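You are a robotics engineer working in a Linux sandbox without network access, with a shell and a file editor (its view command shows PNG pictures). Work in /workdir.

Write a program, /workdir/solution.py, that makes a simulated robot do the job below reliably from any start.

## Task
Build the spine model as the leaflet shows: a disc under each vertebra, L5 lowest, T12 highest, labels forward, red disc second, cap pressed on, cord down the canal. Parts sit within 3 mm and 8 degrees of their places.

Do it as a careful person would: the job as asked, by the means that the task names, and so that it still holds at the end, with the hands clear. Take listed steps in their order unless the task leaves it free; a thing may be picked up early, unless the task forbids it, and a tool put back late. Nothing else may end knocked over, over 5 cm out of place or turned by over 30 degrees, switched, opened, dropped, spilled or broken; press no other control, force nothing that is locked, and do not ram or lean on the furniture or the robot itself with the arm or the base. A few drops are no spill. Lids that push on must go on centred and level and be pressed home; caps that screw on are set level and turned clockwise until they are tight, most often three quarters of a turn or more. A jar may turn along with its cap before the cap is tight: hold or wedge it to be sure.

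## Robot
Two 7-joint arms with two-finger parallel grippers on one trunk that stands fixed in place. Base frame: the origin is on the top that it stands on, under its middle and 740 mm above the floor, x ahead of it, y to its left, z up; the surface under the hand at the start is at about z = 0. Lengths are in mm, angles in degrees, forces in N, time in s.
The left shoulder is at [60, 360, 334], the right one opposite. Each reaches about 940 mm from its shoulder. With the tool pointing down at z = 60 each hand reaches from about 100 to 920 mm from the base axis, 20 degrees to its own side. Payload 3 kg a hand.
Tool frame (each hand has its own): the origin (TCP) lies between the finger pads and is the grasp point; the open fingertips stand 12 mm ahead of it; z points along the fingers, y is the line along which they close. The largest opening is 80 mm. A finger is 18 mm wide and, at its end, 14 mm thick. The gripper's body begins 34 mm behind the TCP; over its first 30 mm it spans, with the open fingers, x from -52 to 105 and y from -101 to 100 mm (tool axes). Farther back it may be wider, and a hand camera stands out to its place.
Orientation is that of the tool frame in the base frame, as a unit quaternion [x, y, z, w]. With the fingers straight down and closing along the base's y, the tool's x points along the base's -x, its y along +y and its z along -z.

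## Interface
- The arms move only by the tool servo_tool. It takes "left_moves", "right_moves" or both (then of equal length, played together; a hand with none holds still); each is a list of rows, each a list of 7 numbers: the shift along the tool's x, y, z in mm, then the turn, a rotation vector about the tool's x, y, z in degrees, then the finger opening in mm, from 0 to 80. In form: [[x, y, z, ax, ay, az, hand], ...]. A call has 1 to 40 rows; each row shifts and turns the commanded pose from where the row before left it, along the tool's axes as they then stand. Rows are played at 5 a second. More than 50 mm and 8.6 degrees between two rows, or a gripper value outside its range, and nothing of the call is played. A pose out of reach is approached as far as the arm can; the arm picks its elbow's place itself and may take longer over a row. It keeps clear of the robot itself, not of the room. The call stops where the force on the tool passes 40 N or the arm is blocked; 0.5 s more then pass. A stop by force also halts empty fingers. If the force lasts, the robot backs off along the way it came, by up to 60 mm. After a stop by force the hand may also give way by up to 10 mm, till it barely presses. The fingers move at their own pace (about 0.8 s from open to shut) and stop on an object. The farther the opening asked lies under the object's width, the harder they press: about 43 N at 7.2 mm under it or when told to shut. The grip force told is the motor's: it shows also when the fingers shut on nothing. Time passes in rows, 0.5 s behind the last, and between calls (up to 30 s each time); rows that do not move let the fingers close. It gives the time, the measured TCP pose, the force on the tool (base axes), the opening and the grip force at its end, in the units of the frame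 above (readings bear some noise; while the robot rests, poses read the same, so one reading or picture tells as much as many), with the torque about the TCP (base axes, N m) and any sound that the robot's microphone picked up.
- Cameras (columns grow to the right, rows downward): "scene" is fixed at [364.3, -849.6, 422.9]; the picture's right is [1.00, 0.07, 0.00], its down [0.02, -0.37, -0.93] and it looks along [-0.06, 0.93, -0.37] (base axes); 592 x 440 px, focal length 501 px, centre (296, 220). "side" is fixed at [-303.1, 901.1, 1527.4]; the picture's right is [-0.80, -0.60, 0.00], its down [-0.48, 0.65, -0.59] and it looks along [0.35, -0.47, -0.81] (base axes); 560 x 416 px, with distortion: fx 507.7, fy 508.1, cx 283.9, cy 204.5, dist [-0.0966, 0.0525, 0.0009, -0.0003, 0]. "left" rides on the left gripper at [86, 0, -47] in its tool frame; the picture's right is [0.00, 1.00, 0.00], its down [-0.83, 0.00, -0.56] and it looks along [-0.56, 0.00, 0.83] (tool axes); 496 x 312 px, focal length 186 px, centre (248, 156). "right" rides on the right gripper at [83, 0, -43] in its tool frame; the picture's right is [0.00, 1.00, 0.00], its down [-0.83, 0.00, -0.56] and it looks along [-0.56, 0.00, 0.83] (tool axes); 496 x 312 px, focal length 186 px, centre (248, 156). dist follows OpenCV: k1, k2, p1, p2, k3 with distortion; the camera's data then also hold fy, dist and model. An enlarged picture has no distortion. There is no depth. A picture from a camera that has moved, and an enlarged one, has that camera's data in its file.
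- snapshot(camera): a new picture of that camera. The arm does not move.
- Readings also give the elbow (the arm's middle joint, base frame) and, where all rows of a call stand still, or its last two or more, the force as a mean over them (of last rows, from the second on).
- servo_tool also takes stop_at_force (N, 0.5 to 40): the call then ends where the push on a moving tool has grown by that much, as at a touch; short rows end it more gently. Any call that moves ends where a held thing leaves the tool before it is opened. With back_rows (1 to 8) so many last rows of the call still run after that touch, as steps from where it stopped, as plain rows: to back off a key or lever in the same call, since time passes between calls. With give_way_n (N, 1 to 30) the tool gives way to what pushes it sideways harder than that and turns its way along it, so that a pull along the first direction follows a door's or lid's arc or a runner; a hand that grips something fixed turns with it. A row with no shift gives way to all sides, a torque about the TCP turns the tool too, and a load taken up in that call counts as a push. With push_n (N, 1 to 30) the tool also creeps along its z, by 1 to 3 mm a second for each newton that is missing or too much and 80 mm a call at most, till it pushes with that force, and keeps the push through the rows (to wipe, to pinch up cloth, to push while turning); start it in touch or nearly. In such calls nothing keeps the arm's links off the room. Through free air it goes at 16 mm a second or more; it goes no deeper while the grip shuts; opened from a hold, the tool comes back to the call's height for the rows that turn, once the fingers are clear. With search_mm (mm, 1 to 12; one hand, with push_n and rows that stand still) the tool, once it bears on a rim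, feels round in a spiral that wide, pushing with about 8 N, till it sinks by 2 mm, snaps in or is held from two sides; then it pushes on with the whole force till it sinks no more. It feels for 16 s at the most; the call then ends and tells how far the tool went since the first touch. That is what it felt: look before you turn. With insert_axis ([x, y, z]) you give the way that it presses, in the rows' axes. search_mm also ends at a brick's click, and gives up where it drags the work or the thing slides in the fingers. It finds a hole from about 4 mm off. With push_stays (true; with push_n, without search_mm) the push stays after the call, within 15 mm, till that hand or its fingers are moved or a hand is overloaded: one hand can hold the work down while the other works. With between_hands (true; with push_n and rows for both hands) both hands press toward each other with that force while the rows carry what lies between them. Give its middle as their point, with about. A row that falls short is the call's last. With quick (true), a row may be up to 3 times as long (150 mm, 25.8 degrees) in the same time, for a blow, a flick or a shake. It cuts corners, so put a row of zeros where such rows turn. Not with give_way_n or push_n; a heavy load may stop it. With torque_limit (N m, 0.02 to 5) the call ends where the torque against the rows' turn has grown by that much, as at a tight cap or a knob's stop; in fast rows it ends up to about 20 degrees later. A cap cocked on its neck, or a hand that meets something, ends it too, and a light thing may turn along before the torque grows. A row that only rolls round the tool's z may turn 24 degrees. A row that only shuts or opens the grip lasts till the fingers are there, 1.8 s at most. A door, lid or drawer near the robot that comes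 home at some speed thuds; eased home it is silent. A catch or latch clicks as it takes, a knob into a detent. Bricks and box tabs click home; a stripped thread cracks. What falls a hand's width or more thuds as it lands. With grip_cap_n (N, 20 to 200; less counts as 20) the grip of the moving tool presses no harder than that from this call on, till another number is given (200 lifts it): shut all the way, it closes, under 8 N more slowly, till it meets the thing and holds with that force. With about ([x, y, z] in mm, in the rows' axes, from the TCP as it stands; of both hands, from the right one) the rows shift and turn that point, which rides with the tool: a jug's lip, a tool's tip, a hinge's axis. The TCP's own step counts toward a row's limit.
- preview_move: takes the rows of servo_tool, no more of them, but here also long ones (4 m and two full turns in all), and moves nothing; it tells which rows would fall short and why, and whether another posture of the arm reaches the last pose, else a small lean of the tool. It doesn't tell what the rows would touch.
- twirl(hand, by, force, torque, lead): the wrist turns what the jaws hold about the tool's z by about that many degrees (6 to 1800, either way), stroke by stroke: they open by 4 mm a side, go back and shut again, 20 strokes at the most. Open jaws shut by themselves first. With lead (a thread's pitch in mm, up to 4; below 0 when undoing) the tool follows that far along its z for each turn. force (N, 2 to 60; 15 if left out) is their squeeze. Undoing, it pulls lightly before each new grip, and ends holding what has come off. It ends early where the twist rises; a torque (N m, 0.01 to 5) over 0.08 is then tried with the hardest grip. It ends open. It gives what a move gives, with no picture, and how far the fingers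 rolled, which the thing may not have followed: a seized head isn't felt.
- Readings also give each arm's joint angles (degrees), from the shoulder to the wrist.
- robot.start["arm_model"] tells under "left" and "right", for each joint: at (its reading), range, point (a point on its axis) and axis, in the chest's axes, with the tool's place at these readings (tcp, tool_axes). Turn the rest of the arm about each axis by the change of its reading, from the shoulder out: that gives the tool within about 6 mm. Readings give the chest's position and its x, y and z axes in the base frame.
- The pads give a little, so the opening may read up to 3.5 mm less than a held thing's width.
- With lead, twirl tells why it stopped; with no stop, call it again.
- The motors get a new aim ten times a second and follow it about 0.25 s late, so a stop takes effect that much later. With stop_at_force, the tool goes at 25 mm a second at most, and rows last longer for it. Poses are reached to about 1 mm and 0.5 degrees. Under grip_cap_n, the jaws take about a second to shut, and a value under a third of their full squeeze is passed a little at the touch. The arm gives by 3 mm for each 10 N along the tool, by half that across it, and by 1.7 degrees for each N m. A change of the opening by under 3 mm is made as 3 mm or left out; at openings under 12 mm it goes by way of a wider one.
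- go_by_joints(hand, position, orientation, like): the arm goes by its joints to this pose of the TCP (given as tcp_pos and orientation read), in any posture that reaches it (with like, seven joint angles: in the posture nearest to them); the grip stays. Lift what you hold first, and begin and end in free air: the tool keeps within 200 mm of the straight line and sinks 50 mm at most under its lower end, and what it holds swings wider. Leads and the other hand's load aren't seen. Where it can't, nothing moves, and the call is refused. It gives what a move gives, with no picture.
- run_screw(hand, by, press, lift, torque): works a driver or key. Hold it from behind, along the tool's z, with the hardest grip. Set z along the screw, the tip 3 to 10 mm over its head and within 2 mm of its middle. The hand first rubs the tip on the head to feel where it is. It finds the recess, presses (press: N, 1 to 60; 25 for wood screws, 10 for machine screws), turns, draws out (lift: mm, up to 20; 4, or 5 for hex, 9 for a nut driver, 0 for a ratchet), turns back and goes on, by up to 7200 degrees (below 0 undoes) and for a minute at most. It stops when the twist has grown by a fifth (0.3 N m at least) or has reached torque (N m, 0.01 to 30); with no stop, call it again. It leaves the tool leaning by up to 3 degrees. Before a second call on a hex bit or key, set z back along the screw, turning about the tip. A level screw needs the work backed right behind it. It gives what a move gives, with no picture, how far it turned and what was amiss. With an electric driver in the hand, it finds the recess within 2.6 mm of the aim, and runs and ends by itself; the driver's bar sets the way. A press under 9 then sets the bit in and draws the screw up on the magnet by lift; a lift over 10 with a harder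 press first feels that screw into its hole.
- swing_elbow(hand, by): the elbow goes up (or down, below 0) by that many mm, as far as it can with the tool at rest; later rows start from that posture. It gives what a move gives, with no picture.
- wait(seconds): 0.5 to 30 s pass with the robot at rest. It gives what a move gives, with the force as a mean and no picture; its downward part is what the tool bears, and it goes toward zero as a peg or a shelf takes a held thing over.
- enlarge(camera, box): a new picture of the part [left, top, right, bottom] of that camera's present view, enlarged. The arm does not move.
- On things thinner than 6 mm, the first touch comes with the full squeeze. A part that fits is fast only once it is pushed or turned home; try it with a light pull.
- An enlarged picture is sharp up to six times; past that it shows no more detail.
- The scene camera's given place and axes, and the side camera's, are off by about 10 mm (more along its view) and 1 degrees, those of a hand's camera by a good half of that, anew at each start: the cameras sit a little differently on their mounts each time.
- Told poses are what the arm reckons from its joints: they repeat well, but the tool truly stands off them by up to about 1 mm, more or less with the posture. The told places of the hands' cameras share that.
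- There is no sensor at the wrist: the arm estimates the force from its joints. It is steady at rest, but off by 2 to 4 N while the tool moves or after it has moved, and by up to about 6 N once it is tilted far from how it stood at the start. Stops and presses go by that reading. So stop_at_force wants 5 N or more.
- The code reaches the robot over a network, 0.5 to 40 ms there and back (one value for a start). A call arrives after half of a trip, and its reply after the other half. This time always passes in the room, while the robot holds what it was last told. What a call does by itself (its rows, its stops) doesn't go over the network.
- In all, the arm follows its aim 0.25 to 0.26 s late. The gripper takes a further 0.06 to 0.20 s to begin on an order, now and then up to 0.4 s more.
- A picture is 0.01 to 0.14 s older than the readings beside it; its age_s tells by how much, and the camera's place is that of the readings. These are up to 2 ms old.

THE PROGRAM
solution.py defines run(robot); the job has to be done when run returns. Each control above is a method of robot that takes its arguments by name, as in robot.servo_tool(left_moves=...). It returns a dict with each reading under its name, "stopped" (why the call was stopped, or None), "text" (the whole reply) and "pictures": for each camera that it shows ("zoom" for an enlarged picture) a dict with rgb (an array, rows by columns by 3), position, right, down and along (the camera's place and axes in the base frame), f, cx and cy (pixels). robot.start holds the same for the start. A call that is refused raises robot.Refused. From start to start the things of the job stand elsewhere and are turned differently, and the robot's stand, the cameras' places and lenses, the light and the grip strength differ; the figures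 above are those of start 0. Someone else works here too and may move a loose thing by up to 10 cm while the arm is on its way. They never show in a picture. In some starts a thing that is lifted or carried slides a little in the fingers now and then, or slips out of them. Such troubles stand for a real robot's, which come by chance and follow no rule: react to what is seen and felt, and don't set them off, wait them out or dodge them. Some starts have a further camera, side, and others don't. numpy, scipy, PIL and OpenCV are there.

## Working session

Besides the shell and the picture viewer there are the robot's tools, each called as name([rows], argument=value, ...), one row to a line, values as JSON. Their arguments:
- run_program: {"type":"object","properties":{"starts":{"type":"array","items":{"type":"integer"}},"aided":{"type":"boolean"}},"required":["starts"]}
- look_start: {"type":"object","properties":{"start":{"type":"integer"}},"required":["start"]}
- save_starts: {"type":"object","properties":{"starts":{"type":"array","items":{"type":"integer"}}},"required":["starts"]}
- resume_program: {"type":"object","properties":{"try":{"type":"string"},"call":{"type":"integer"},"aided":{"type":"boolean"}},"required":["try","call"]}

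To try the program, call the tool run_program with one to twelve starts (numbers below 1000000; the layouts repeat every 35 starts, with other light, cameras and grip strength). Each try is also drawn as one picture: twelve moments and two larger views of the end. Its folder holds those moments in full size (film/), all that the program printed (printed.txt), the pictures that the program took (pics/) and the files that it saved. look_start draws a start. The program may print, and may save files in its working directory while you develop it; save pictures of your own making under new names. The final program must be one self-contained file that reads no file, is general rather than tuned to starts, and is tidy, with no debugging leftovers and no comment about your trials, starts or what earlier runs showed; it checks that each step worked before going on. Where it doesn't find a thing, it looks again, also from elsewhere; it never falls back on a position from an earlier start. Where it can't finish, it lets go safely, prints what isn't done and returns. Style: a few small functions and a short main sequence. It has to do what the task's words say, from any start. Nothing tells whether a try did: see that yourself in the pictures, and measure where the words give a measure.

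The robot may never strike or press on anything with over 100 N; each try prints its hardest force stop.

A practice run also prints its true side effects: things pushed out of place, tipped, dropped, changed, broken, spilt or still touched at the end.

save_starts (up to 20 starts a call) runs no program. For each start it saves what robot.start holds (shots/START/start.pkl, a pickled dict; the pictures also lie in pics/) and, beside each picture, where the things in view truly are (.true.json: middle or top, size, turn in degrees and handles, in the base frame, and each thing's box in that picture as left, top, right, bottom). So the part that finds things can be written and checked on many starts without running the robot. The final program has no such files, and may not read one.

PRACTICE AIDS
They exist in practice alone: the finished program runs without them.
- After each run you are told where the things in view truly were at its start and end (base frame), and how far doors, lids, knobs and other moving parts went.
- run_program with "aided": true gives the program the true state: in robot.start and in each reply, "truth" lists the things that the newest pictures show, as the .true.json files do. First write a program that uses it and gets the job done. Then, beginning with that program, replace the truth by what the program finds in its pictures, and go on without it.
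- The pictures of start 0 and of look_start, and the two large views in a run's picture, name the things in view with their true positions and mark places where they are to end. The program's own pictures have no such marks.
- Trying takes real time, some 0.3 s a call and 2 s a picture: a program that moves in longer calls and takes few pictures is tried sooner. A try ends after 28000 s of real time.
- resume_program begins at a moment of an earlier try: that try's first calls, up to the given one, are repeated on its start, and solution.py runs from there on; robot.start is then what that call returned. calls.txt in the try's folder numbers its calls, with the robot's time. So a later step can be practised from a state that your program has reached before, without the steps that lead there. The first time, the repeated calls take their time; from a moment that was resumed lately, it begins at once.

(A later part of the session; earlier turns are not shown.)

```bash
cd /workdir; mkdir -p dev; cat > dev/tab.py <<'E'
import json,pickle,numpy as np
for s in range(35):
    st=pickle.load(open(f'shots/{s}/start.pkl','rb'))
    T=json.load(open(f'shots/{s}/pics/000_scene.true.json'))['things']
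    print('==',s,'L',st['left_tcp_pos'],'R',st['right_tcp_pos'],'cam',st['pictures']['scene']['position'],st['pictures']['scene']['f'],list(st['pictures']),st['chest position'])
    o=[]
    for t in sorted(T,key=lambda t:t['name']):
        o.append(f"{t['name'][:9]}{[int(v) for v in t['centre']]}y{int(t['yaw'])}"+(str([int(v) for v in t['size']]) if 'vert' in t['name'] else ''))
    print('  '+' '.join(o).replace(', ',','))
E
python3 dev/tab.py
```

```text
== 0 L [575.8, 385.9, 368.7] R [511.9, -184.4, 314.2] cam [ 364.3 -849.6  422.9] 501.3 ['scene', 'right', 'left', 'side'] [0.0, 0.0, 334.1]
  blue-tipp[251,458,20]y-94[88,86,31] bulging d[301,-206,9]y-96 end cap[231,-391,12]y-87 green-tip[357,259,20]y-90[94,86,31] health bo[684,274,388]y-90 orange-ti[359,457,20]y-94[78,85,31] purple-ti[357,361,20]y-85[86,87,31] red-tippe[250,260,20]y-90[62,84,31] sacrum st[296,68,161]y27 spinal co[381,-228,18]y180 spinal di[233,-272,9]y-81 spinal di[233,-140,9]y-86 spinal di[301,-272,9]y-81 spinal di[233,-206,9]y-96 spinal di[301,-140,9]y-86 yellow-ti[250,362,20]y-85[86,85,31]
== 1 L [492.2, 245.1, 323.2] R [494.7, -159.9, 373.2] cam [ 169.9 1354.2  527.8] 604.4 ['scene', 'right', 'left', 'side'] [-0.1, -0.0, 333.9]
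  blue-tipp[235,452,20]y70[88,86,31] bulging d[315,-199,9]y-102 end cap[205,-325,16]y-137 green-tip[358,238,20]y-89[94,86,31] health bo[684,274,388]y-90 orange-ti[354,436,20]y-93[78,85,31] purple-ti[355,340,20]y-84[86,87,31] red-tippe[236,235,20]y102[62,84,31] sacrum st[177,65,161]y68 spinal co[392,-230,18]y174 spinal di[240,-257,9]y-87 spinal di[255,-126,9]y-92 spinal di[308,-265,9]y-87 spinal di[248,-192,9]y-102 spinal di[322,-133,9]y-92 yellow-ti[248,337,20]y-84[86,85,31]
== 2 L [488.6, 277.2, 273.5] R [593.1, -149.4, 367.3] cam [141.8 993.2 438.8] 575.4 ['scene', 'right', 'left', 'side'] [0.0, 0.0, 334.0]
  blue-tipp[252,441,20]y-94[88,86,31] bulging d[301,-206,9]y-96 end cap[265,-330,16]y-90 green-tip[358,242,20]y-90[94,86,31] health bo[684,-76,388]y-90 orange-ti[360,440,20]y-94[78,85,31] purple-ti[359,344,20]y-85[86,87,31] red-tippe[251,243,20]y-90[62,84,31] sacrum st[204,35,161]y-80 spinal co[381,-228,18]y180 spinal di[214,-297,9]y-4 spinal di[233,-140,9]y-86 spinal di[301,-272,9]y-81 spinal di[233,-206,9]y-96 spinal di[301,-140,9]y-86 yellow-ti[251,345,20]y-85[86,85,31]
== 3 L [549.2, 399.2, 297.5] R [497.8, -172.8, 284.8] cam [ 340.8 -825.4  399. ] 530.3 ['scene', 'right', 'left', 'side'] [-0.0, 0.0, 334.1]
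  blue-tipp[247,467,20]y-93[88,86,31] bulging d[307,-203,9]y-99 end cap[213,-333,16]y23 green-tip[359,270,20]y-89[94,86,31] health bo[684,274,388]y-90 orange-ti[356,469,20]y-93[78,85,31] purple-ti[357,373,20]y-84[86,87,31] red-tippe[252,268,20]y-89[62,84,31] sacrum st[237,35,161]y-115 spinal co[386,-230,18]y177 spinal di[236,-265,9]y-84 spinal di[243,-134,9]y-89 spinal di[304,-269,9]y-84 spinal di[239,-200,9]y-99 spinal di[311,-137,9]y-89 yellow-ti[250,371,20]y-84[86,85,31]
== 4 L [584.0, 239.3, 272.1] R [597.7, -230.5, 357.2] cam [ 403.7 -834.4  517.9] 490.1 ['scene', 'right', 'left', 'side'] [-0.1, -0.1, 334.0]
  blue-tipp[248,429,20]y-94[88,86,31] bulging d[301,-206,9]y-96 end cap[211,-393,12]y134 green-tip[355,230,20]y-90[94,86,31] health bo[684,274,388]y-90 orange-ti[357,428,20]y-94[78,85,31] purple-ti[355,333,20]y-85[86,87,31] red-tippe[248,231,20]y-90[62,84,31] sacrum st[254,17,161]y94 spinal co[381,-228,18]y180 spinal di[233,-272,9]y-81 spinal di[233,-140,9]y-86 spinal di[301,-272,9]y-81 spinal di[233,-206,9]y-96 spinal di[301,-140,9]y-86 yellow-ti[248,333,20]y-85[86,85,31]
== 5 L [536.5, 279.0, 327.7] R [479.7, -71.8, 356.4] cam [ 566.5 -800.8  387. ] 527.2 ['scene', 'right', 'left', 'side'] [-0.0, 0.0, 334.2]
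  blue-tipp[254,512,21]y-4[88,86,31] bulging d[303,-195,9]y-95 end cap[269,-393,12]y161 green-tip[363,250,20]y-90[94,86,31] health bo[684,274,388]y-90 orange-ti[364,448,20]y-94[78,85,31] purple-ti[363,352,20]y-85[86,87,31] red-tippe[256,250,20]y-90[62,84,31] sacrum st[202,75,161]y29 spinal co[384,-215,18]y-179 spinal di[239,-298,9]y-86 spinal di[234,-130,9]y-85 spinal di[304,-261,9]y-80 spinal di[235,-195,9]y-95 spinal di[302,-129,9]y-85 yellow-ti[255,352,20]y-85[86,85,31]
== 6 L [601.8, -10.9, 376.6] R [401.1, -537.1, 381.9] cam [  434.4 -1007.3   416.3] 535.7 ['scene', 'right', 'left', 'side'] [-0.0, 0.1, 334.1]
  blue-tipp[247,252,20]y-92[88,86,31] bulging d[313,-411,9]y-94 end cap[282,-536,16]y-88 green-tip[361,57,20]y-88[94,86,31] health bo[684,74,388]y-90 orange-ti[383,316,21]y5[78,85,31] purple-ti[357,159,20]y-83[86,87,31] red-tippe[258,38,20]y28[62,84,31] sacrum st[205,-158,161]y159 spinal co[394,-429,18]y-178 spinal di[106,-503,5]y46 spinal di[243,-348,9]y-84 spinal di[316,-477,9]y-79 spinal di[245,-414,9]y-94 spinal di[310,-345,9]y-84 yellow-ti[250,156,20]y-83[86,85,31]
== 7 L [581.8, 345.8, 342.4] R [572.2, -170.7, 313.8] cam [  273.6 -1166.9   607.2] 604.4 ['scene', 'right', 'left', 'side'] [0.3, -0.1, 334.1]
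  blue-tipp[235,473,20]y97[88,86,31] bulging d[309,-196,9]y-94 end cap[257,-384,12]y-152 green-tip[363,272,20]y-86[94,86,31] health bo[684,274,388]y-90 orange-ti[351,470,20]y-90[78,85,31] purple-ti[356,374,20]y-81[86,87,31] red-tippe[256,265,20]y-86[62,84,31] sacrum st[185,54,161]y-84 spinal co[390,-215,18]y-178 spinal di[244,-264,9]y-79 spinal di[239,-133,9]y-84 spinal di[312,-262,9]y-79 spinal di[241,-198,9]y-94 spinal di[307,-130,9]y-84 yellow-ti[249,367,20]y-81[86,85,31]
== 8 L [493.0, 194.9, 302.0] R [603.3, -145.9, 318.9] cam [-93.3   6.2 877.3] 297.9 ['scene', 'right', 'left', 'side'] [-0.0, 0.2, 333.9]
  blue-tipp[251,446,20]y-96[88,86,31] bulging d[301,-206,9]y-96 end cap[202,-353,16]y-10 green-tip[353,244,20]y-92[94,86,31] health bo[684,-76,388]y-90 orange-ti[359,442,20]y-96[78,85,31] purple-ti[356,347,20]y-87[86,87,31] red-tippe[246,247,20]y-92[62,84,31] sacrum st[218,19,161]y4 spinal co[381,-228,18]y180 spinal di[258,-342,9]y-167 spinal di[233,-140,9]y-86 spinal di[301,-272,9]y-81 spinal di[233,-206,9]y-96 spinal di[301,-140,9]y-86 yellow-ti[248,350,20]y-87[86,85,31]
== 9 L [559.5, 279.1, 350.7] R [544.9, -127.6, 272.2] cam [  89.8 1010.4  479.9] 582.7 ['scene', 'right', 'left', 'side'] [0.1, 0.1, 334.1]
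  blue-tipp[255,448,20]y-94[88,86,31] bulging d[316,-202,9]y-103 end cap[271,-334,16]y-43 green-tip[363,250,20]y-90[94,86,31] health bo[684,274,388]y-90 orange-ti[364,448,20]y-94[78,85,31] purple-ti[363,352,20]y-85[86,87,31] red-tippe[256,250,20]y-90[62,84,31] sacrum st[201,63,161]y115 spinal co[393,-233,18]y173 spinal di[241,-260,9]y-88 spinal di[256,-129,9]y-93 spinal di[308,-268,9]y-88 spinal di[248,-194,9]y-103 spinal di[324,-137,9]y-93 yellow-ti[255,352,20]y-85[86,85,31]
== 10 L [503.5, 217.2, 380.0] R [601.7, -147.4, 356.9] cam [405.8 976.6 371.8] 534.1 ['scene', 'right', 'left', 'side'] [0.1, 0.1, 334.1]
  blue-tipp[254,467,20]y-97[88,86,31] bulging d[301,-206,9]y-96 end cap[248,-393,12]y-172 green-tip[344,237,20]y-91[94,86,31] health bo[684,-76,388]y-90 orange-ti[363,460,20]y-97[78,85,31] purple-ti[356,365,20]y-88[86,87,31] red-tippe[244,269,20]y-93[62,84,31] sacrum st[199,24,161]y121 spinal co[381,-228,18]y180 spinal di[233,-272,9]y-81 spinal di[233,-140,9]y-86 spinal di[301,-272,9]y-81 spinal di[233,-206,9]y-96 spinal di[301,-140,9]y-86 yellow-ti[249,371,20]y-88[86,85,31]
== 11 L [571.2, 255.8, 312.2] R [600.9, -162.8, 361.8] cam [102.1 926.  588. ] 503.6 ['scene', 'right', 'left', 'side'] [0.1, 0.1, 334.0]
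  blue-tipp[235,442,20]y-90[88,86,31] bulging d[301,-206,9]y-96 end cap[221,-396,12]y-81 green-tip[356,251,20]y-86[94,86,31] health bo[684,-76,388]y-90 orange-ti[348,473,20]y-104[78,85,31] purple-ti[349,353,20]y-81[86,87,31] red-tippe[249,244,20]y-86[62,84,31] sacrum st[328,52,161]y71 spinal co[381,-228,18]y180 spinal di[236,-324,9]y78 spinal di[233,-140,9]y-86 spinal di[301,-272,9]y-81 spinal di[233,-206,9]y-96 spinal di[301,-140,9]y-86 yellow-ti[242,346,20]y-81[86,85,31]
== 12 L [521.2, 317.8, 300.3] R [644.9, -224.8, 322.7] cam [ 529.1 -842.2  406. ] 555.3 ['scene', 'right', 'left', 'side'] [-0.1, -0.1, 333.9]
  blue-tipp[241,435,20]y-93[88,86,31] bulging d[301,-206,9]y-96 end cap[232,-394,12]y51 green-tip[353,239,20]y-89[94,86,31] health bo[684,-76,388]y-90 orange-ti[350,437,20]y-93[78,85,31] purple-ti[351,341,20]y-84[86,87,31] red-tippe[246,237,20]y-89[62,84,31] sacrum st[225,52,161]y149 spinal co[381,-228,18]y180 spinal di[209,-323,9]y90 spinal di[233,-140,9]y-86 spinal di[301,-272,9]y-81 spinal di[233,-206,9]y-96 spinal di[301,-140,9]y-86 yellow-ti[243,339,20]y-84[86,85,31]
== 13 L [554.8, 76.2, 310.5] R [544.7, -405.1, 328.9] cam [321.4 805.1 564.1] 469.3 ['scene', 'right', 'left', 'side'] [-0.0, 0.1, 334.0]
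  blue-tipp[235,363,20]y12[88,86,31] bulging d[318,-301,9]y-96 end cap[267,-486,12]y108 green-tip[363,150,20]y-90[94,86,31] health bo[684,-1,388]y-90 orange-ti[364,348,20]y-94[78,85,31] purple-ti[363,252,20]y-85[86,87,31] red-tippe[256,150,20]y-90[62,84,31] sacrum st[189,-34,161]y162 spinal co[398,-323,18]y-180 spinal di[250,-367,9]y-81 spinal di[250,-235,9]y-86 spinal di[318,-367,9]y-81 spinal di[250,-301,9]y-96 spinal di[318,-235,9]y-86 yellow-ti[224,245,20]y-179[86,85,31]
== 14 L [476.7, -89.6, 371.8] R [432.6, -522.4, 320.3] cam [458.9 786.2 557.9] 464.0 ['scene', 'right', 'left', 'side'] [-0.1, -0.0, 333.9]
  blue-tipp[255,248,20]y-94[88,86,31] bulging d[301,-406,9]y-96 end cap[220,-550,16]y157 green-tip[363,50,20]y-90[94,86,31] health bo[684,-101,388]y-90 orange-ti[364,248,20]y-94[78,85,31] purple-ti[363,152,20]y-85[86,87,31] red-tippe[229,37,20]y3[62,84,31] sacrum st[187,-167,161]y41 spinal co[381,-428,18]y180 spinal di[107,-541,5]y154 spinal di[233,-340,9]y-86 spinal di[301,-472,9]y-81 spinal di[233,-406,9]y-96 spinal di[301,-340,9]y-86 yellow-ti[255,152,20]y-85[86,85,31]
== 15 L [456.7, 328.5, 330.7] R [531.9, -107.6, 308.0] cam [-519.  1041.6  610.1] 604.4 ['scene', 'right', 'left', 'side'] [0.0, 0.2, 334.1]
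  blue-tipp[243,463,20]y-94[88,86,31] bulging d[302,-207,9]y-94 end cap[227,-353,16]y-13 green-tip[351,265,20]y-90[94,86,31] health bo[684,-76,388]y-90 orange-ti[361,476,20]y3[78,85,31] purple-ti[351,367,20]y-85[86,87,31] red-tippe[244,265,20]y-90[62,84,31] sacrum st[177,72,161]y104 spinal co[383,-226,18]y-178 spinal di[236,-275,9]y-79 spinal di[232,-143,9]y-84 spinal di[304,-273,9]y-79 spinal di[234,-209,9]y-94 spinal di[300,-141,9]y-84 yellow-ti[244,367,20]y-85[86,85,31]
== 16 L [612.5, 285.8, 346.1] R [513.9, -141.5, 287.3] cam [ 319.7 -886.3  400.2] 529.2 ['scene', 'right', 'left', 'side'] [-0.1, -0.0, 333.9]
  blue-tipp[251,464,20]y-96[88,86,31] bulging d[301,-206,9]y-96 end cap[230,-388,12]y139 green-tip[363,232,20]y93[94,86,31] health bo[684,274,388]y-90 orange-ti[359,459,20]y-96[78,85,31] purple-ti[354,364,20]y-87[86,87,31] red-tippe[244,266,20]y-92[62,84,31] sacrum st[179,27,161]y-157 spinal co[381,-228,18]y180 spinal di[233,-272,9]y-81 spinal di[233,-140,9]y-86 spinal di[301,-272,9]y-81 spinal di[233,-206,9]y-96 spinal di[301,-140,9]y-86 yellow-ti[247,368,20]y-87[86,85,31]
== 17 L [474.9, 288.9, 365.2] R [607.1, -161.3, 353.4] cam [ 243.  -820.   386.1] 501.0 ['scene', 'right', 'left', 'side'] [-0.0, -0.2, 334.0]
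  blue-tipp[247,462,20]y-96[88,86,31] bulging d[301,-200,9]y-97 end cap[215,-345,16]y160 green-tip[349,261,20]y-92[94,86,31] health bo[684,-76,388]y-90 orange-ti[356,459,20]y-96[78,85,31] purple-ti[352,363,20]y-87[86,87,31] red-tippe[242,264,20]y-92[62,84,31] sacrum st[255,67,161]y166 spinal co[380,-223,18]y179 spinal di[232,-265,9]y-82 spinal di[234,-133,9]y-87 spinal di[300,-266,9]y-82 spinal di[233,-199,9]y-97 spinal di[302,-134,9]y-87 yellow-ti[244,366,20]y-87[86,85,31]
== 18 L [578.5, 355.5, 288.2] R [618.2, -165.8, 314.8] cam [536.5 996.2 401.1] 509.0 ['scene', 'right', 'left', 'side'] [0.0, -0.1, 334.0]
  blue-tipp[255,448,20]y-94[88,86,31] bulging d[316,-221,9]y-101 end cap[268,-341,16]y-95 green-tip[367,242,20]y2[94,86,31] health bo[684,-76,388]y-90 orange-ti[364,448,20]y-94[78,85,31] purple-ti[363,352,20]y-85[86,87,31] red-tippe[256,250,20]y-90[62,84,31] sacrum st[176,25,161]y141 spinal co[393,-250,18]y175 spinal di[242,-280,9]y-86 spinal di[254,-148,9]y-91 spinal di[309,-286,9]y-86 spinal di[248,-214,9]y-101 spinal di[322,-155,9]y-91 yellow-ti[255,352,20]y-85[86,85,31]
== 19 L [484.0, 226.8, 326.8] R [630.8, -228.8, 351.8] cam [ 76.1 944.4 436. ] 543.0 ['scene', 'right', 'left', 'side'] [0.0, -0.1, 333.8]
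  blue-tipp[261,443,20]y-12[88,86,31] bulging d[301,-206,9]y-96 end cap[239,-393,12]y177 green-tip[358,228,20]y-93[94,86,31] health bo[684,-76,388]y-90 orange-ti[368,426,20]y-97[78,85,31] purple-ti[362,330,20]y-88[86,87,31] red-tippe[251,233,20]y-93[62,84,31] sacrum st[314,43,161]y1 spinal co[381,-228,18]y180 spinal di[285,-331,9]y-6 spinal di[233,-140,9]y-86 spinal di[301,-272,9]y-81 spinal di[233,-206,9]y-96 spinal di[301,-140,9]y-86 yellow-ti[255,335,20]y-88[86,85,31]
== 20 L [559.3, 233.9, 306.9] R [571.5, -193.5, 374.1] cam [  62.  1010.6  452.3] 603.9 ['scene', 'right', 'left', 'side'] [-0.2, -0.1, 334.2]
  blue-tipp[246,427,20]y-91[88,86,31] bulging d[303,-209,9]y-97 end cap[266,-333,16]y-91 green-tip[363,234,20]y-87[94,86,31] health bo[684,274,388]y-90 orange-ti[354,432,20]y-91[78,85,31] purple-ti[358,336,20]y-82[86,87,31] red-tippe[256,229,20]y-87[62,84,31] sacrum st[282,58,161]y-20 spinal co[383,-232,18]y179 spinal di[234,-274,9]y-82 spinal di[236,-142,9]y-87 spinal di[302,-275,9]y-82 spinal di[235,-208,9]y-97 spinal di[304,-143,9]y-87 yellow-ti[251,331,20]y-82[86,85,31]
== 21 L [538.1, 358.4, 358.5] R [630.8, -187.3, 324.0] cam [  348.2 -1142.4   575.6] 604.4 ['scene', 'right', 'left', 'side'] [-0.0, 0.0, 333.9]
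  blue-tipp[237,467,20]y89[88,86,31] bulging d[304,-200,9]y-92 end cap[215,-342,16]y-35 green-tip[350,243,20]y-90[94,86,31] health bo[684,-76,388]y-90 orange-ti[351,441,20]y-94[78,85,31] purple-ti[350,345,20]y-85[86,87,31] red-tippe[243,243,20]y-90[62,84,31] sacrum st[262,57,161]y-36 spinal co[386,-217,18]y-176 spinal di[241,-271,9]y-77 spinal di[232,-139,9]y-82 spinal di[309,-266,9]y-77 spinal di[237,-205,9]y-92 spinal di[300,-135,9]y-82 yellow-ti[243,345,20]y-85[86,85,31]
== 22 L [465.5, 336.3, 331.9] R [509.5, -163.1, 344.1] cam [  289.8 -1236.5   414.7] 604.4 ['scene', 'right', 'left', 'side'] [0.0, 0.0, 334.0]
  blue-tipp[242,451,20]y-90[88,86,31] bulging d[306,-205,9]y-108 end cap[231,-381,12]y150 green-tip[362,260,20]y-86[94,86,31] health bo[684,-76,388]y-90 orange-ti[350,458,20]y-90[78,85,31] purple-ti[355,362,20]y-81[86,87,31] red-tippe[255,253,20]y-86[62,84,31] sacrum st[299,74,161]y90 spinal co[380,-244,18]y168 spinal di[226,-256,9]y-93 spinal di[253,-127,9]y-98 spinal di[292,-270,9]y-93 spinal di[240,-191,9]y-108 spinal di[320,-141,9]y-98 yellow-ti[248,355,20]y-81[86,85,31]
== 23 L [547.0, 254.5, 299.7] R [506.1, -176.4, 291.2] cam [ 302.6 -798.   578.6] 504.1 ['scene', 'right', 'left', 'side'] [-0.1, -0.1, 333.9]
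  blue-tipp[255,448,20]y-94[88,86,31] bulging d[301,-206,9]y-96 end cap[274,-349,16]y-170 green-tip[363,250,20]y-90[94,86,31] health bo[684,274,388]y-90 orange-ti[364,448,20]y-94[78,85,31] purple-ti[363,352,20]y-85[86,87,31] red-tippe[256,250,20]y-90[62,84,31] sacrum st[316,41,161]y12 spinal co[381,-228,18]y180 spinal di[213,-298,9]y-111 spinal di[233,-140,9]y-86 spinal di[301,-272,9]y-81 spinal di[233,-206,9]y-96 spinal di[301,-140,9]y-86 yellow-ti[255,352,20]y-85[86,85,31]
== 24 L [487.2, 327.2, 379.9] R [542.6, -136.9, 300.5] cam [  443.5 -1182.9   549.1] 604.4 ['scene', 'right', 'left', 'side'] [-0.1, -0.0, 333.9]
  blue-tipp[245,448,20]y-94[88,86,31] bulging d[304,-193,9]y-99 end cap[274,-388,12]y-13 green-tip[352,249,20]y-90[94,86,31] health bo[684,-76,388]y-90 orange-ti[354,448,20]y-94[78,85,31] purple-ti[352,352,20]y-85[86,87,31] red-tippe[245,250,20]y-90[62,84,31] sacrum st[299,44,161]y62 spinal co[382,-219,18]y177 spinal di[232,-255,9]y-84 spinal di[240,-123,9]y-89 spinal di[300,-259,9]y-84 spinal di[236,-189,9]y-99 spinal di[307,-127,9]y-89 yellow-ti[245,353,20]y-85[86,85,31]
== 25 L [549.6, 298.3, 338.8] R [475.2, -98.8, 349.5] cam [ 250.3 -843.7  546.7] 489.8 ['scene', 'right', 'left', 'side'] [0.0, 0.1, 334.0]
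  blue-tipp[243,460,20]y-93[88,86,31] bulging d[301,-206,9]y-96 end cap[287,-390,12]y-29 green-tip[355,264,20]y-89[94,86,31] health bo[684,274,388]y-90 orange-ti[351,462,20]y-93[78,85,31] purple-ti[352,366,20]y-84[86,87,31] red-tippe[248,262,20]y-89[62,84,31] sacrum st[255,37,161]y175 spinal co[381,-228,18]y180 spinal di[227,-345,9]y60 spinal di[233,-140,9]y-86 spinal di[301,-272,9]y-81 spinal di[233,-206,9]y-96 spinal di[301,-140,9]y-86 yellow-ti[245,364,20]y-84[86,85,31]
== 26 L [546.6, 120.6, 278.1] R [478.5, -353.6, 355.4] cam [201.7 906.2 501.6] 541.4 ['scene', 'right', 'left', 'side'] [-0.0, 0.0, 334.0]
  blue-tipp[239,373,20]y-91[88,86,31] bulging d[299,-301,9]y-96 end cap[143,-481,12]y58 green-tip[357,180,20]y-87[94,86,31] health bo[684,174,388]y-90 orange-ti[348,378,20]y-91[78,85,31] purple-ti[351,282,20]y-82[86,87,31] red-tippe[250,175,20]y-87[62,84,31] sacrum st[200,-55,161]y-53 spinal co[379,-323,18]y180 spinal di[214,-415,9]y111 spinal di[232,-235,9]y-86 spinal di[299,-367,9]y-81 spinal di[231,-301,9]y-96 spinal di[300,-235,9]y-86 yellow-ti[244,277,20]y-82[86,85,31]
== 27 L [617.6, -32.2, 360.1] R [473.6, -501.4, 348.7] cam [  281.4 -1044.5   398.3] 530.4 ['scene', 'right', 'left', 'side'] [-0.0, -0.1, 334.2]
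  blue-tipp[255,248,20]y-94[88,86,31] bulging d[319,-421,9]y-102 end cap[271,-541,16]y-96 green-tip[363,50,20]y-90[94,86,31] health bo[684,-101,388]y-90 orange-ti[366,312,21]y-20[78,85,31] purple-ti[363,152,20]y-85[86,87,31] red-tippe[256,50,20]y-90[62,84,31] sacrum st[319,-174,161]y-106 spinal co[397,-451,18]y174 spinal di[109,-514,5]y-133 spinal di[258,-348,9]y-92 spinal di[313,-487,9]y-87 spinal di[252,-414,9]y-102 spinal di[326,-355,9]y-92 yellow-ti[255,152,20]y-85[86,85,31]
== 28 L [482.2, -54.0, 362.8] R [413.8, -561.6, 292.1] cam [  -18.7 -1013.9   539.6] 477.8 ['scene', 'right', 'left', 'side'] [-0.1, 0.0, 334.0]
  blue-tipp[239,231,20]y-89[88,86,31] bulging d[311,-390,9]y-98 end cap[130,-580,12]y119 green-tip[362,42,20]y-85[94,86,31] health bo[684,-101,388]y-90 orange-ti[347,239,20]y-89[78,85,31] purple-ti[354,144,20]y-80[86,87,31] red-tippe[255,33,20]y-85[62,84,31] sacrum st[333,-153,161]y-118 spinal co[391,-415,18]y178 spinal di[86,-505,5]y64 spinal di[246,-322,9]y-88 spinal di[309,-456,9]y-83 spinal di[244,-388,9]y-98 spinal di[314,-324,9]y-88 yellow-ti[247,135,20]y-80[86,85,31]
== 29 L [603.3, 320.6, 360.9] R [613.6, -208.3, 272.1] cam [ 270.6 -812.3  381.4] 518.4 ['scene', 'right', 'left', 'side'] [-0.1, 0.1, 333.8]
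  blue-tipp[240,471,20]y-90[88,86,31] bulging d[316,-200,9]y-99 end cap[274,-322,16]y-93 green-tip[362,281,20]y-86[94,86,31] health bo[684,274,388]y-90 orange-ti[348,479,20]y-90[78,85,31] purple-ti[354,383,20]y-81[86,87,31] red-tippe[255,273,20]y-86[62,84,31] sacrum st[333,49,161]y-29 spinal co[395,-225,18]y177 spinal di[215,-292,9]y-103 spinal di[251,-130,9]y-89 spinal di[313,-265,9]y-84 spinal di[248,-196,9]y-99 spinal di[319,-134,9]y-89 yellow-ti[247,375,20]y-81[86,85,31]
== 30 L [542.3, 140.2, 290.0] R [556.0, -234.4, 363.4] cam [126.2 878.6 384. ] 535.3 ['scene', 'right', 'left', 'side'] [0.1, -0.1, 334.1]
  blue-tipp[242,385,20]y-94[88,86,31] bulging d[301,-256,9]y-96 end cap[278,-433,12]y-143 green-tip[351,187,20]y-90[94,86,31] health bo[684,-126,388]y-90 orange-ti[351,385,20]y-94[78,85,31] purple-ti[350,289,20]y-85[86,87,31] red-tippe[244,186,20]y-90[62,84,31] sacrum st[255,14,161]y-65 spinal co[381,-278,18]y180 spinal di[216,-341,9]y-110 spinal di[233,-190,9]y-86 spinal di[301,-322,9]y-81 spinal di[233,-256,9]y-96 spinal di[301,-190,9]y-86 yellow-ti[243,289,20]y-85[86,85,31]
== 31 L [519.1, 127.9, 342.1] R [469.9, -340.4, 378.0] cam [ 358.7 -805.4  568.8] 503.0 ['scene', 'right', 'left', 'side'] [-0.1, 0.1, 334.0]
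  blue-tipp[203,377,20]y-95[88,86,31] bulging d[264,-255,9]y-98 end cap[223,-377,16]y-92 green-tip[307,176,20]y-91[94,86,31] health bo[634,49,388]y-90 orange-ti[312,374,20]y-95[78,85,31] purple-ti[308,278,20]y-86[86,87,31] red-tippe[199,175,20]y86[62,84,31] sacrum st[165,-19,161]y32 spinal co[343,-280,18]y178 spinal di[193,-318,9]y-83 spinal di[198,-186,9]y-88 spinal di[261,-321,9]y-83 spinal di[196,-252,9]y-98 spinal di[266,-189,9]y-88 yellow-ti[201,281,20]y-86[86,85,31]
== 32 L [489.1, 288.9, 344.4] R [503.2, -111.8, 331.9] cam [ 293.4 -894.2  356.5] 522.3 ['scene', 'right', 'left', 'side'] [-0.0, -0.1, 333.9]
  blue-tipp[241,441,20]y-91[88,86,31] bulging d[301,-206,9]y-96 end cap[224,-329,16]y145 green-tip[361,250,20]y-87[94,86,31] health bo[684,-76,388]y-90 orange-ti[358,478,20]y-106[78,85,31] purple-ti[355,352,20]y-82[86,87,31] red-tippe[228,236,20]y70[62,84,31] sacrum st[290,53,161]y111 spinal co[381,-228,18]y180 spinal di[186,-394,5]y-166 spinal di[233,-140,9]y-86 spinal di[301,-272,9]y-81 spinal di[233,-206,9]y-96 spinal di[301,-140,9]y-86 yellow-ti[248,346,20]y-82[86,85,31]
== 33 L [539.3, 149.3, 292.4] R [584.8, -251.2, 367.9] cam [300.6 901.6 521.8] 492.3 ['scene', 'right', 'left', 'side'] [-0.0, -0.1, 334.1]
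  blue-tipp[241,394,20]y-91[88,86,31] bulging d[301,-256,9]y-96 end cap[279,-450,12]y141 green-tip[358,201,20]y-87[94,86,31] health bo[684,-126,388]y-90 orange-ti[350,399,20]y-91[78,85,31] purple-ti[353,303,20]y-82[86,87,31] red-tippe[251,196,20]y-87[62,84,31] sacrum st[206,-13,161]y15 spinal co[381,-278,18]y180 spinal di[233,-322,9]y-81 spinal di[233,-190,9]y-86 spinal di[301,-322,9]y-81 spinal di[233,-256,9]y-96 spinal di[301,-190,9]y-86 yellow-ti[246,298,20]y-82[86,85,31]
== 34 L [497.8, 220.3, 287.1] R [605.5, -178.0, 282.1] cam [105.1 967.7 411.2] 535.2 ['scene', 'right', 'left', 'side'] [0.0, 0.0, 334.1]
  blue-tipp[242,464,20]y-91[88,86,31] bulging d[301,-206,9]y-96 end cap[285,-346,16]y100 green-tip[362,273,20]y-87[94,86,31] health bo[684,-76,388]y-90 orange-ti[350,471,20]y-91[78,85,31] purple-ti[355,375,20]y-82[86,87,31] red-tippe[255,266,20]y-87[62,84,31] sacrum st[312,41,161]y-51 spinal co[381,-228,18]y180 spinal di[202,-389,5]y153 spinal di[233,-140,9]y-86 spinal di[301,-272,9]y-81 spinal di[233,-206,9]y-96 spinal di[301,-140,9]y-86 yellow-ti[248,369,20]y-82[86,85,31]
```

```bash
cd /workdir; cat > dev/mont.py <<'E'
import pickle,numpy as np
from PIL import Image
for k in range(3):
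    ims=[pickle.load(open(f'shots/{s}/start.pkl','rb'))['pictures']['scene']['rgb'] for s in range(k*12,min(35,k*12+12))]
    W=Image.new('RGB',(592*4,440*3))
    for i,im in enumerate(ims): W.paste(Image.fromarray(im),(592*(i%4),440*(i//4)))
    W.resize((1776,990)).save(f'pics/m{k}.png')
E
python3 dev/mont.py
```

```text
(no output)
```

View /workdir/pics/m0.png

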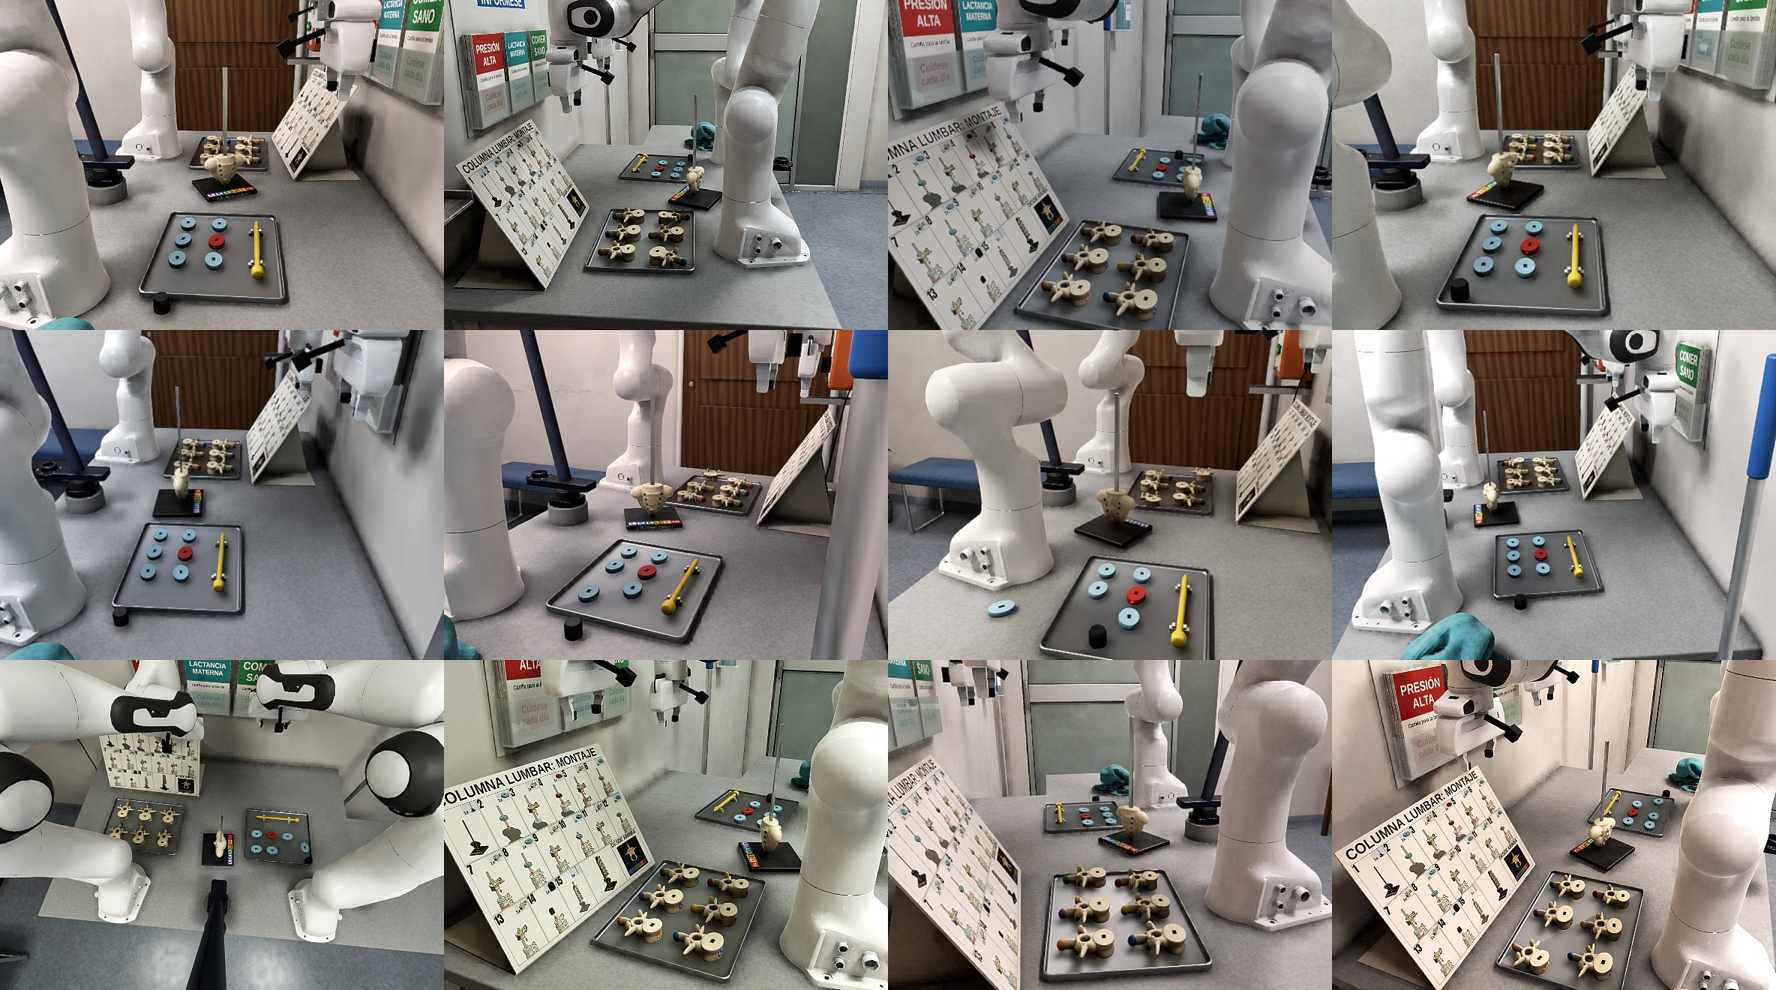

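```bash
cd /workdir; cat > solution.py <<'E'
import numpy as np
def run(robot):
    print(robot.start.get('truth'))
    for box in ([0,140,270,400],[0,140,150,290],[110,150,270,300],[0,250,160,400],[150,230,270,350],[200,250,260,310],[320,90,400,290],[320,210,400,290],[240,280,400,440],[240,360,320,440]):
        r=robot.enlarge(camera='scene',box=box)
        print(r['text'], {k:(v if k!='rgb' else v.shape) for k,v in r['pictures']['zoom'].items()})
E
```

```text
(no output)
```

run_program(starts=[11], aided=true)

```text
start 11: the program ran to its end; ended at 0 s after 10 calls; force stops 0; side effects: none; picture: runs/004_start11/film.png
truly, at the start (base frame, mm): sacrum stand middle [328.0, 52.0, 161.0], turned 71.0 degrees; spinal disc middle [236.0, -324.0, 9.0], turned 78.0 degrees; purple-tipped vertebra middle [349.0, 353.0, 20.0], turned -81.0 degrees; bulging disc middle [301.0, -206.0, 9.0], turned -96.0 degrees; blue-tipped vertebra middle [235.0, 442.0, 20.0], turned -90.0 degrees; spinal disc middle [233.0, -140.0, 9.0], turned -86.0 degrees; green-tipped vertebra middle [356.0, 251.0, 20.0], turned -86.0 degrees; spinal disc middle [301.0, -272.0, 9.0], turned -81.0 degrees; yellow-tipped vertebra middle [242.0, 346.0, 20.0], turned -81.0 degrees; spinal disc middle [233.0, -206.0, 9.0], turned -96.0 degrees; orange-tipped vertebra middle [348.0, 473.0, 20.0], turned -104.0 degrees; spinal disc middle [301.0, -140.0, 9.0], turned -86.0 degrees; red-tipped vertebra middle [249.0, 244.0, 20.0], turned -86.0 degrees; spinal cord rod middle [381.0, -228.0, 18.0], turned 180.0 degrees; end cap middle [221.0, -396.0, 12.0], turned -81.0 degrees; health booklet middle [684.0, -76.0, 388.0], turned -90.0 degrees
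truly, at the end (base frame, mm): sacrum stand middle [328.0, 52.0, 161.0], turned 71.0 degrees; spinal disc middle [236.0, -324.0, 9.0], turned 78.0 degrees; purple-tipped vertebra middle [349.0, 353.0, 20.0], turned -81.0 degrees; bulging disc middle [301.0, -206.0, 9.0], turned -96.0 degrees; blue-tipped vertebra middle [235.0, 442.0, 20.0], turned -90.0 degrees; spinal disc middle [233.0, -140.0, 9.0], turned -86.0 degrees; green-tipped vertebra middle [356.0, 251.0, 20.0], turned -86.0 degrees; spinal disc middle [301.0, -272.0, 9.0], turned -81.0 degrees; yellow-tipped vertebra middle [242.0, 346.0, 20.0], turned -81.0 degrees; spinal disc middle [233.0, -206.0, 9.0], turned -96.0 degrees; orange-tipped vertebra middle [348.0, 473.0, 20.0], turned -104.0 degrees; spinal disc middle [301.0, -140.0, 9.0], turned -86.0 degrees; red-tipped vertebra middle [249.0, 244.0, 20.0], turned -86.0 degrees; spinal cord rod middle [381.0, -228.0, 18.0], turned 180.0 degrees; end cap middle [221.0, -396.0, 12.0], turned -81.0 degrees; health booklet middle [684.0, -76.0, 388.0], turned -90.0 degrees
329 , -0.7998, -0.502 ]), 'f': 1477.3, 'cx': 868.3, 'cy': 234.7, 'age_s': 0.07, 'rgb': (440, 592, 3)}
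2.93 times; it has an f, cx and cy of its own {'position': array([102.1, 926. , 588. ]), 'right': array([-0.9248, -0.3804,  0.    ]), 'down': array([-0.191 ,  0.4643, -0.8648]), 'along': array([ 0.329 , -0.7998, -0.502 ]), 'f': 1477.3, 'cx': 606.9, 'cy': 205.3, 'age_s': 0.08, 'rgb': (440, 592, 3)}
2.93 times; it has an f, cx and cy of its own {'position': array([102.1, 926. , 588. ]), 'right': array([-0.9248, -0.3804,  0.    ]), 'down': array([-0.191 ,  0.4643, -0.8648]), 'along': array([ 0.329 , -0.7998, -0.502 ]), 'f': 1477.3, 'cx': 868.3, 'cy': -88.0, 'age_s': 0.09, 'rgb': (440, 592, 3)}
3.67 times; it has an f, cx and cy of its own {'position': array([102.1, 926. , 588. ]), 'right': array([-0.9248, -0.3804,  0.    ]), 'down': array([-0.191 ,  0.4643, -0.8648]), 'along': array([ 0.329 , -0.7998, -0.502 ]), 'f': 1846.7, 'cx': 611.3, 'cy': -36.7, 'age_s': 0.1, 'rgb': (440, 592, 3)}
7.33 times; it has an f, cx and cy of its own {'position': array([102.1, 926. , 588. ]), 'right': array([-0.9248, -0.3804,  0.    ]), 'down': array([-0.191 ,  0.4643, -0.8648]), 'along': array([ 0.329 , -0.7998, -0.502 ]), 'f': 3693.3, 'cx': 780.0, 'cy': -220.0, 'age_s': 0.044, 'rgb': (440, 592, 3)}
2.20 times; it has an f, cx and cy of its own {'position': array([102.1, 926. , 588. ]), 'right': array([-0.9248, -0.3804,  0.    ]), 'down': array([-0.191 ,  0.4643, -0.8648]), 'along': array([ 0.329 , -0.7998, -0.502 ]), 'f': 1108.0, 'cx': 155.2, 'cy': 286.0, 'age_s': 0.044, 'rgb': (440, 592, 3)}
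5.50 times; it has an f, cx and cy of its own {'position': array([102.1, 926. , 588. ]), 'right': array([-0.9248, -0.3804,  0.    ]), 'down': array([-0.191 ,  0.4643, -0.8648]), 'along': array([ 0.329 , -0.7998, -0.502 ]), 'f': 2770.0, 'cx': -56.0, 'cy': 55.0, 'age_s': 0.064, 'rgb': (440, 592, 3)}
2.75 times; it has an f, cx and cy of its own {'position': array([102.1, 926. , 588. ]), 'right': array([-0.9248, -0.3804,  0.    ]), 'down': array([-0.191 ,  0.4643, -0.8648]), 'along': array([ 0.329 , -0.7998, -0.502 ]), 'f': 1385.0, 'cx': 230.0, 'cy': -165.0, 'age_s': 0.074, 'rgb': (440, 592, 3)}
5.50 times; it has an f, cx and cy of its own {'position': array([102.1, 926. , 588. ]), 'right': array([-0.9248, -0.3804,  0.    ]), 'down': array([-0.191 ,  0.4643, -0.8648]), 'along': array([ 0.329 , -0.7998, -0.502 ]), 'f': 2770.0, 'cx': 384.0, 'cy': -770.0, 'age_s': 0.084, 'rgb': (440, 592, 3)}
```

```bash
cd /workdir; ls runs/004_start11 runs/004_start11/*/; head -c 1500 runs/004_start11/printed.txt; cat > dev/grid.py <<'E'
import sys
from PIL import Image
out=sys.argv[1]; n=int(sys.argv[2]); sc=float(sys.argv[3]); fs=sys.argv[4:]
ims=[Image.open(f).convert('RGB') for f in fs]
w=max(i.width for i in ims);h=max(i.height for i in ims)
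W=Image.new('RGB',(w*n,h*((len(ims)+n-1)//n)))
for i,im in enumerate(ims): W.paste(im,(w*(i%n),h*(i//n)))
if sc!=1: W=W.resize((int(W.width*sc),int(W.height*sc)),Image.LANCZOS)
W.save(out)
E
python3 dev/grid.py pics/a.png 3 1 $(ls runs/004_start11/pics/*zoom.png | tail -9)
```

```text
runs/004_start11:
calls.txt
film
film.png
pics
printed.txt
solution.py

runs/004_start11/film/:
00_0s.png
01_0s.png
02_0s.png
03_0s.png
04_0s.png
05_0s.png
06_0s.png
07_0s.png
08_0s.png
09_0s.png
10_0s.png
11_0s.png

runs/004_start11/pics/:
000_left.json
000_left.png
000_right.json
000_right.png
000_scene.json
000_scene.png
000_side.json
000_side.png
001_zoom.json
001_zoom.png
002_zoom.json
002_zoom.png
003_zoom.json
003_zoom.png
004_zoom.json
004_zoom.png
005_zoom.json
005_zoom.png
006_zoom.json
006_zoom.png
007_zoom.json
007_zoom.png
008_zoom.json
008_zoom.png
009_zoom.json
009_zoom.png
010_zoom.json
010_zoom.png
[{'name': 'sacrum stand', 'centre': [328.0, 52.0, 161.0], 'size': [140.0, 130.0, 321.0], 'yaw': 71.0, 'tilt': 0, 'foot_top_z': [0.0, 321.0]}, {'name': 'spinal disc', 'centre': [236.0, -324.0, 9.0], 'size': [46.0, 33.0, 10.0], 'yaw': 78.0, 'tilt': 0, 'foot_top_z': [4.0, 14.0]}, {'name': 'purple-tipped vertebra', 'centre': [349.0, 353.0, 20.0], 'size': [86.0, 87.0, 31.0], 'yaw': -81.0, 'tilt': 0, 'foot_top_z': [4.0, 35.0]}, {'name': 'bulging disc', 'centre': [301.0, -206.0, 9.0], 'size': [46.0, 33.0, 10.0], 'yaw': -96.0, 'tilt': 0, 'foot_top_z': [4.0, 14.0]}, {'name': 'blue-tipped vertebra', 'centre': [235.0, 442.0, 20.0], 'size': [88.0, 86.0, 31.0], 'yaw': -90.0, 'tilt': 0, 'foot_top_z': [4.0, 35.0]}, {'name': 'spinal disc', 'centre': [233.0, -140.0, 9.0], 'size': [46.0, 33.0, 10.0], 'yaw': -86.0, 'tilt': 0, 'foot_top_z': [4.0, 14.0]}, {'name': 'green-tipped vertebra', 'centre':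 [356.0, 251.0, 20.0], 'size': [94.0, 86.0, 31.0], 'yaw': -86.0, 'tilt': 0, 'foot_top_z': [4.0, 35.0]}, {'name': 'spinal disc', 'centre': [301.0, -272.0, 9.0], 'size': [46.0, 33.0, 10.0], 'yaw': -81.0, 'tilt': 0, 'foot_top_z': [4.0, 14.0]}, {'name': 'yellow-tipped vertebra', 'centre': [242.0, 346.0, 20.0], 'size': [86.0, 85.0, 31.0], 'yaw': -81.0, 'tilt': 0, 'foot_top_z': [4.0, 35.0]}, {'name': 'spinal disc', 'centre': [233.0, -206.0, 9.0], 'size': [46.0, 33.0, 10.0], 'yaw': -96.0, 'tilt': 0, 'foot_top_z': [4.0, 14.0]}, {'name': 'orange-tipped vertebra', 'centre': [348.0, 473.0, 20.0], 'size': [78.0, 85
```

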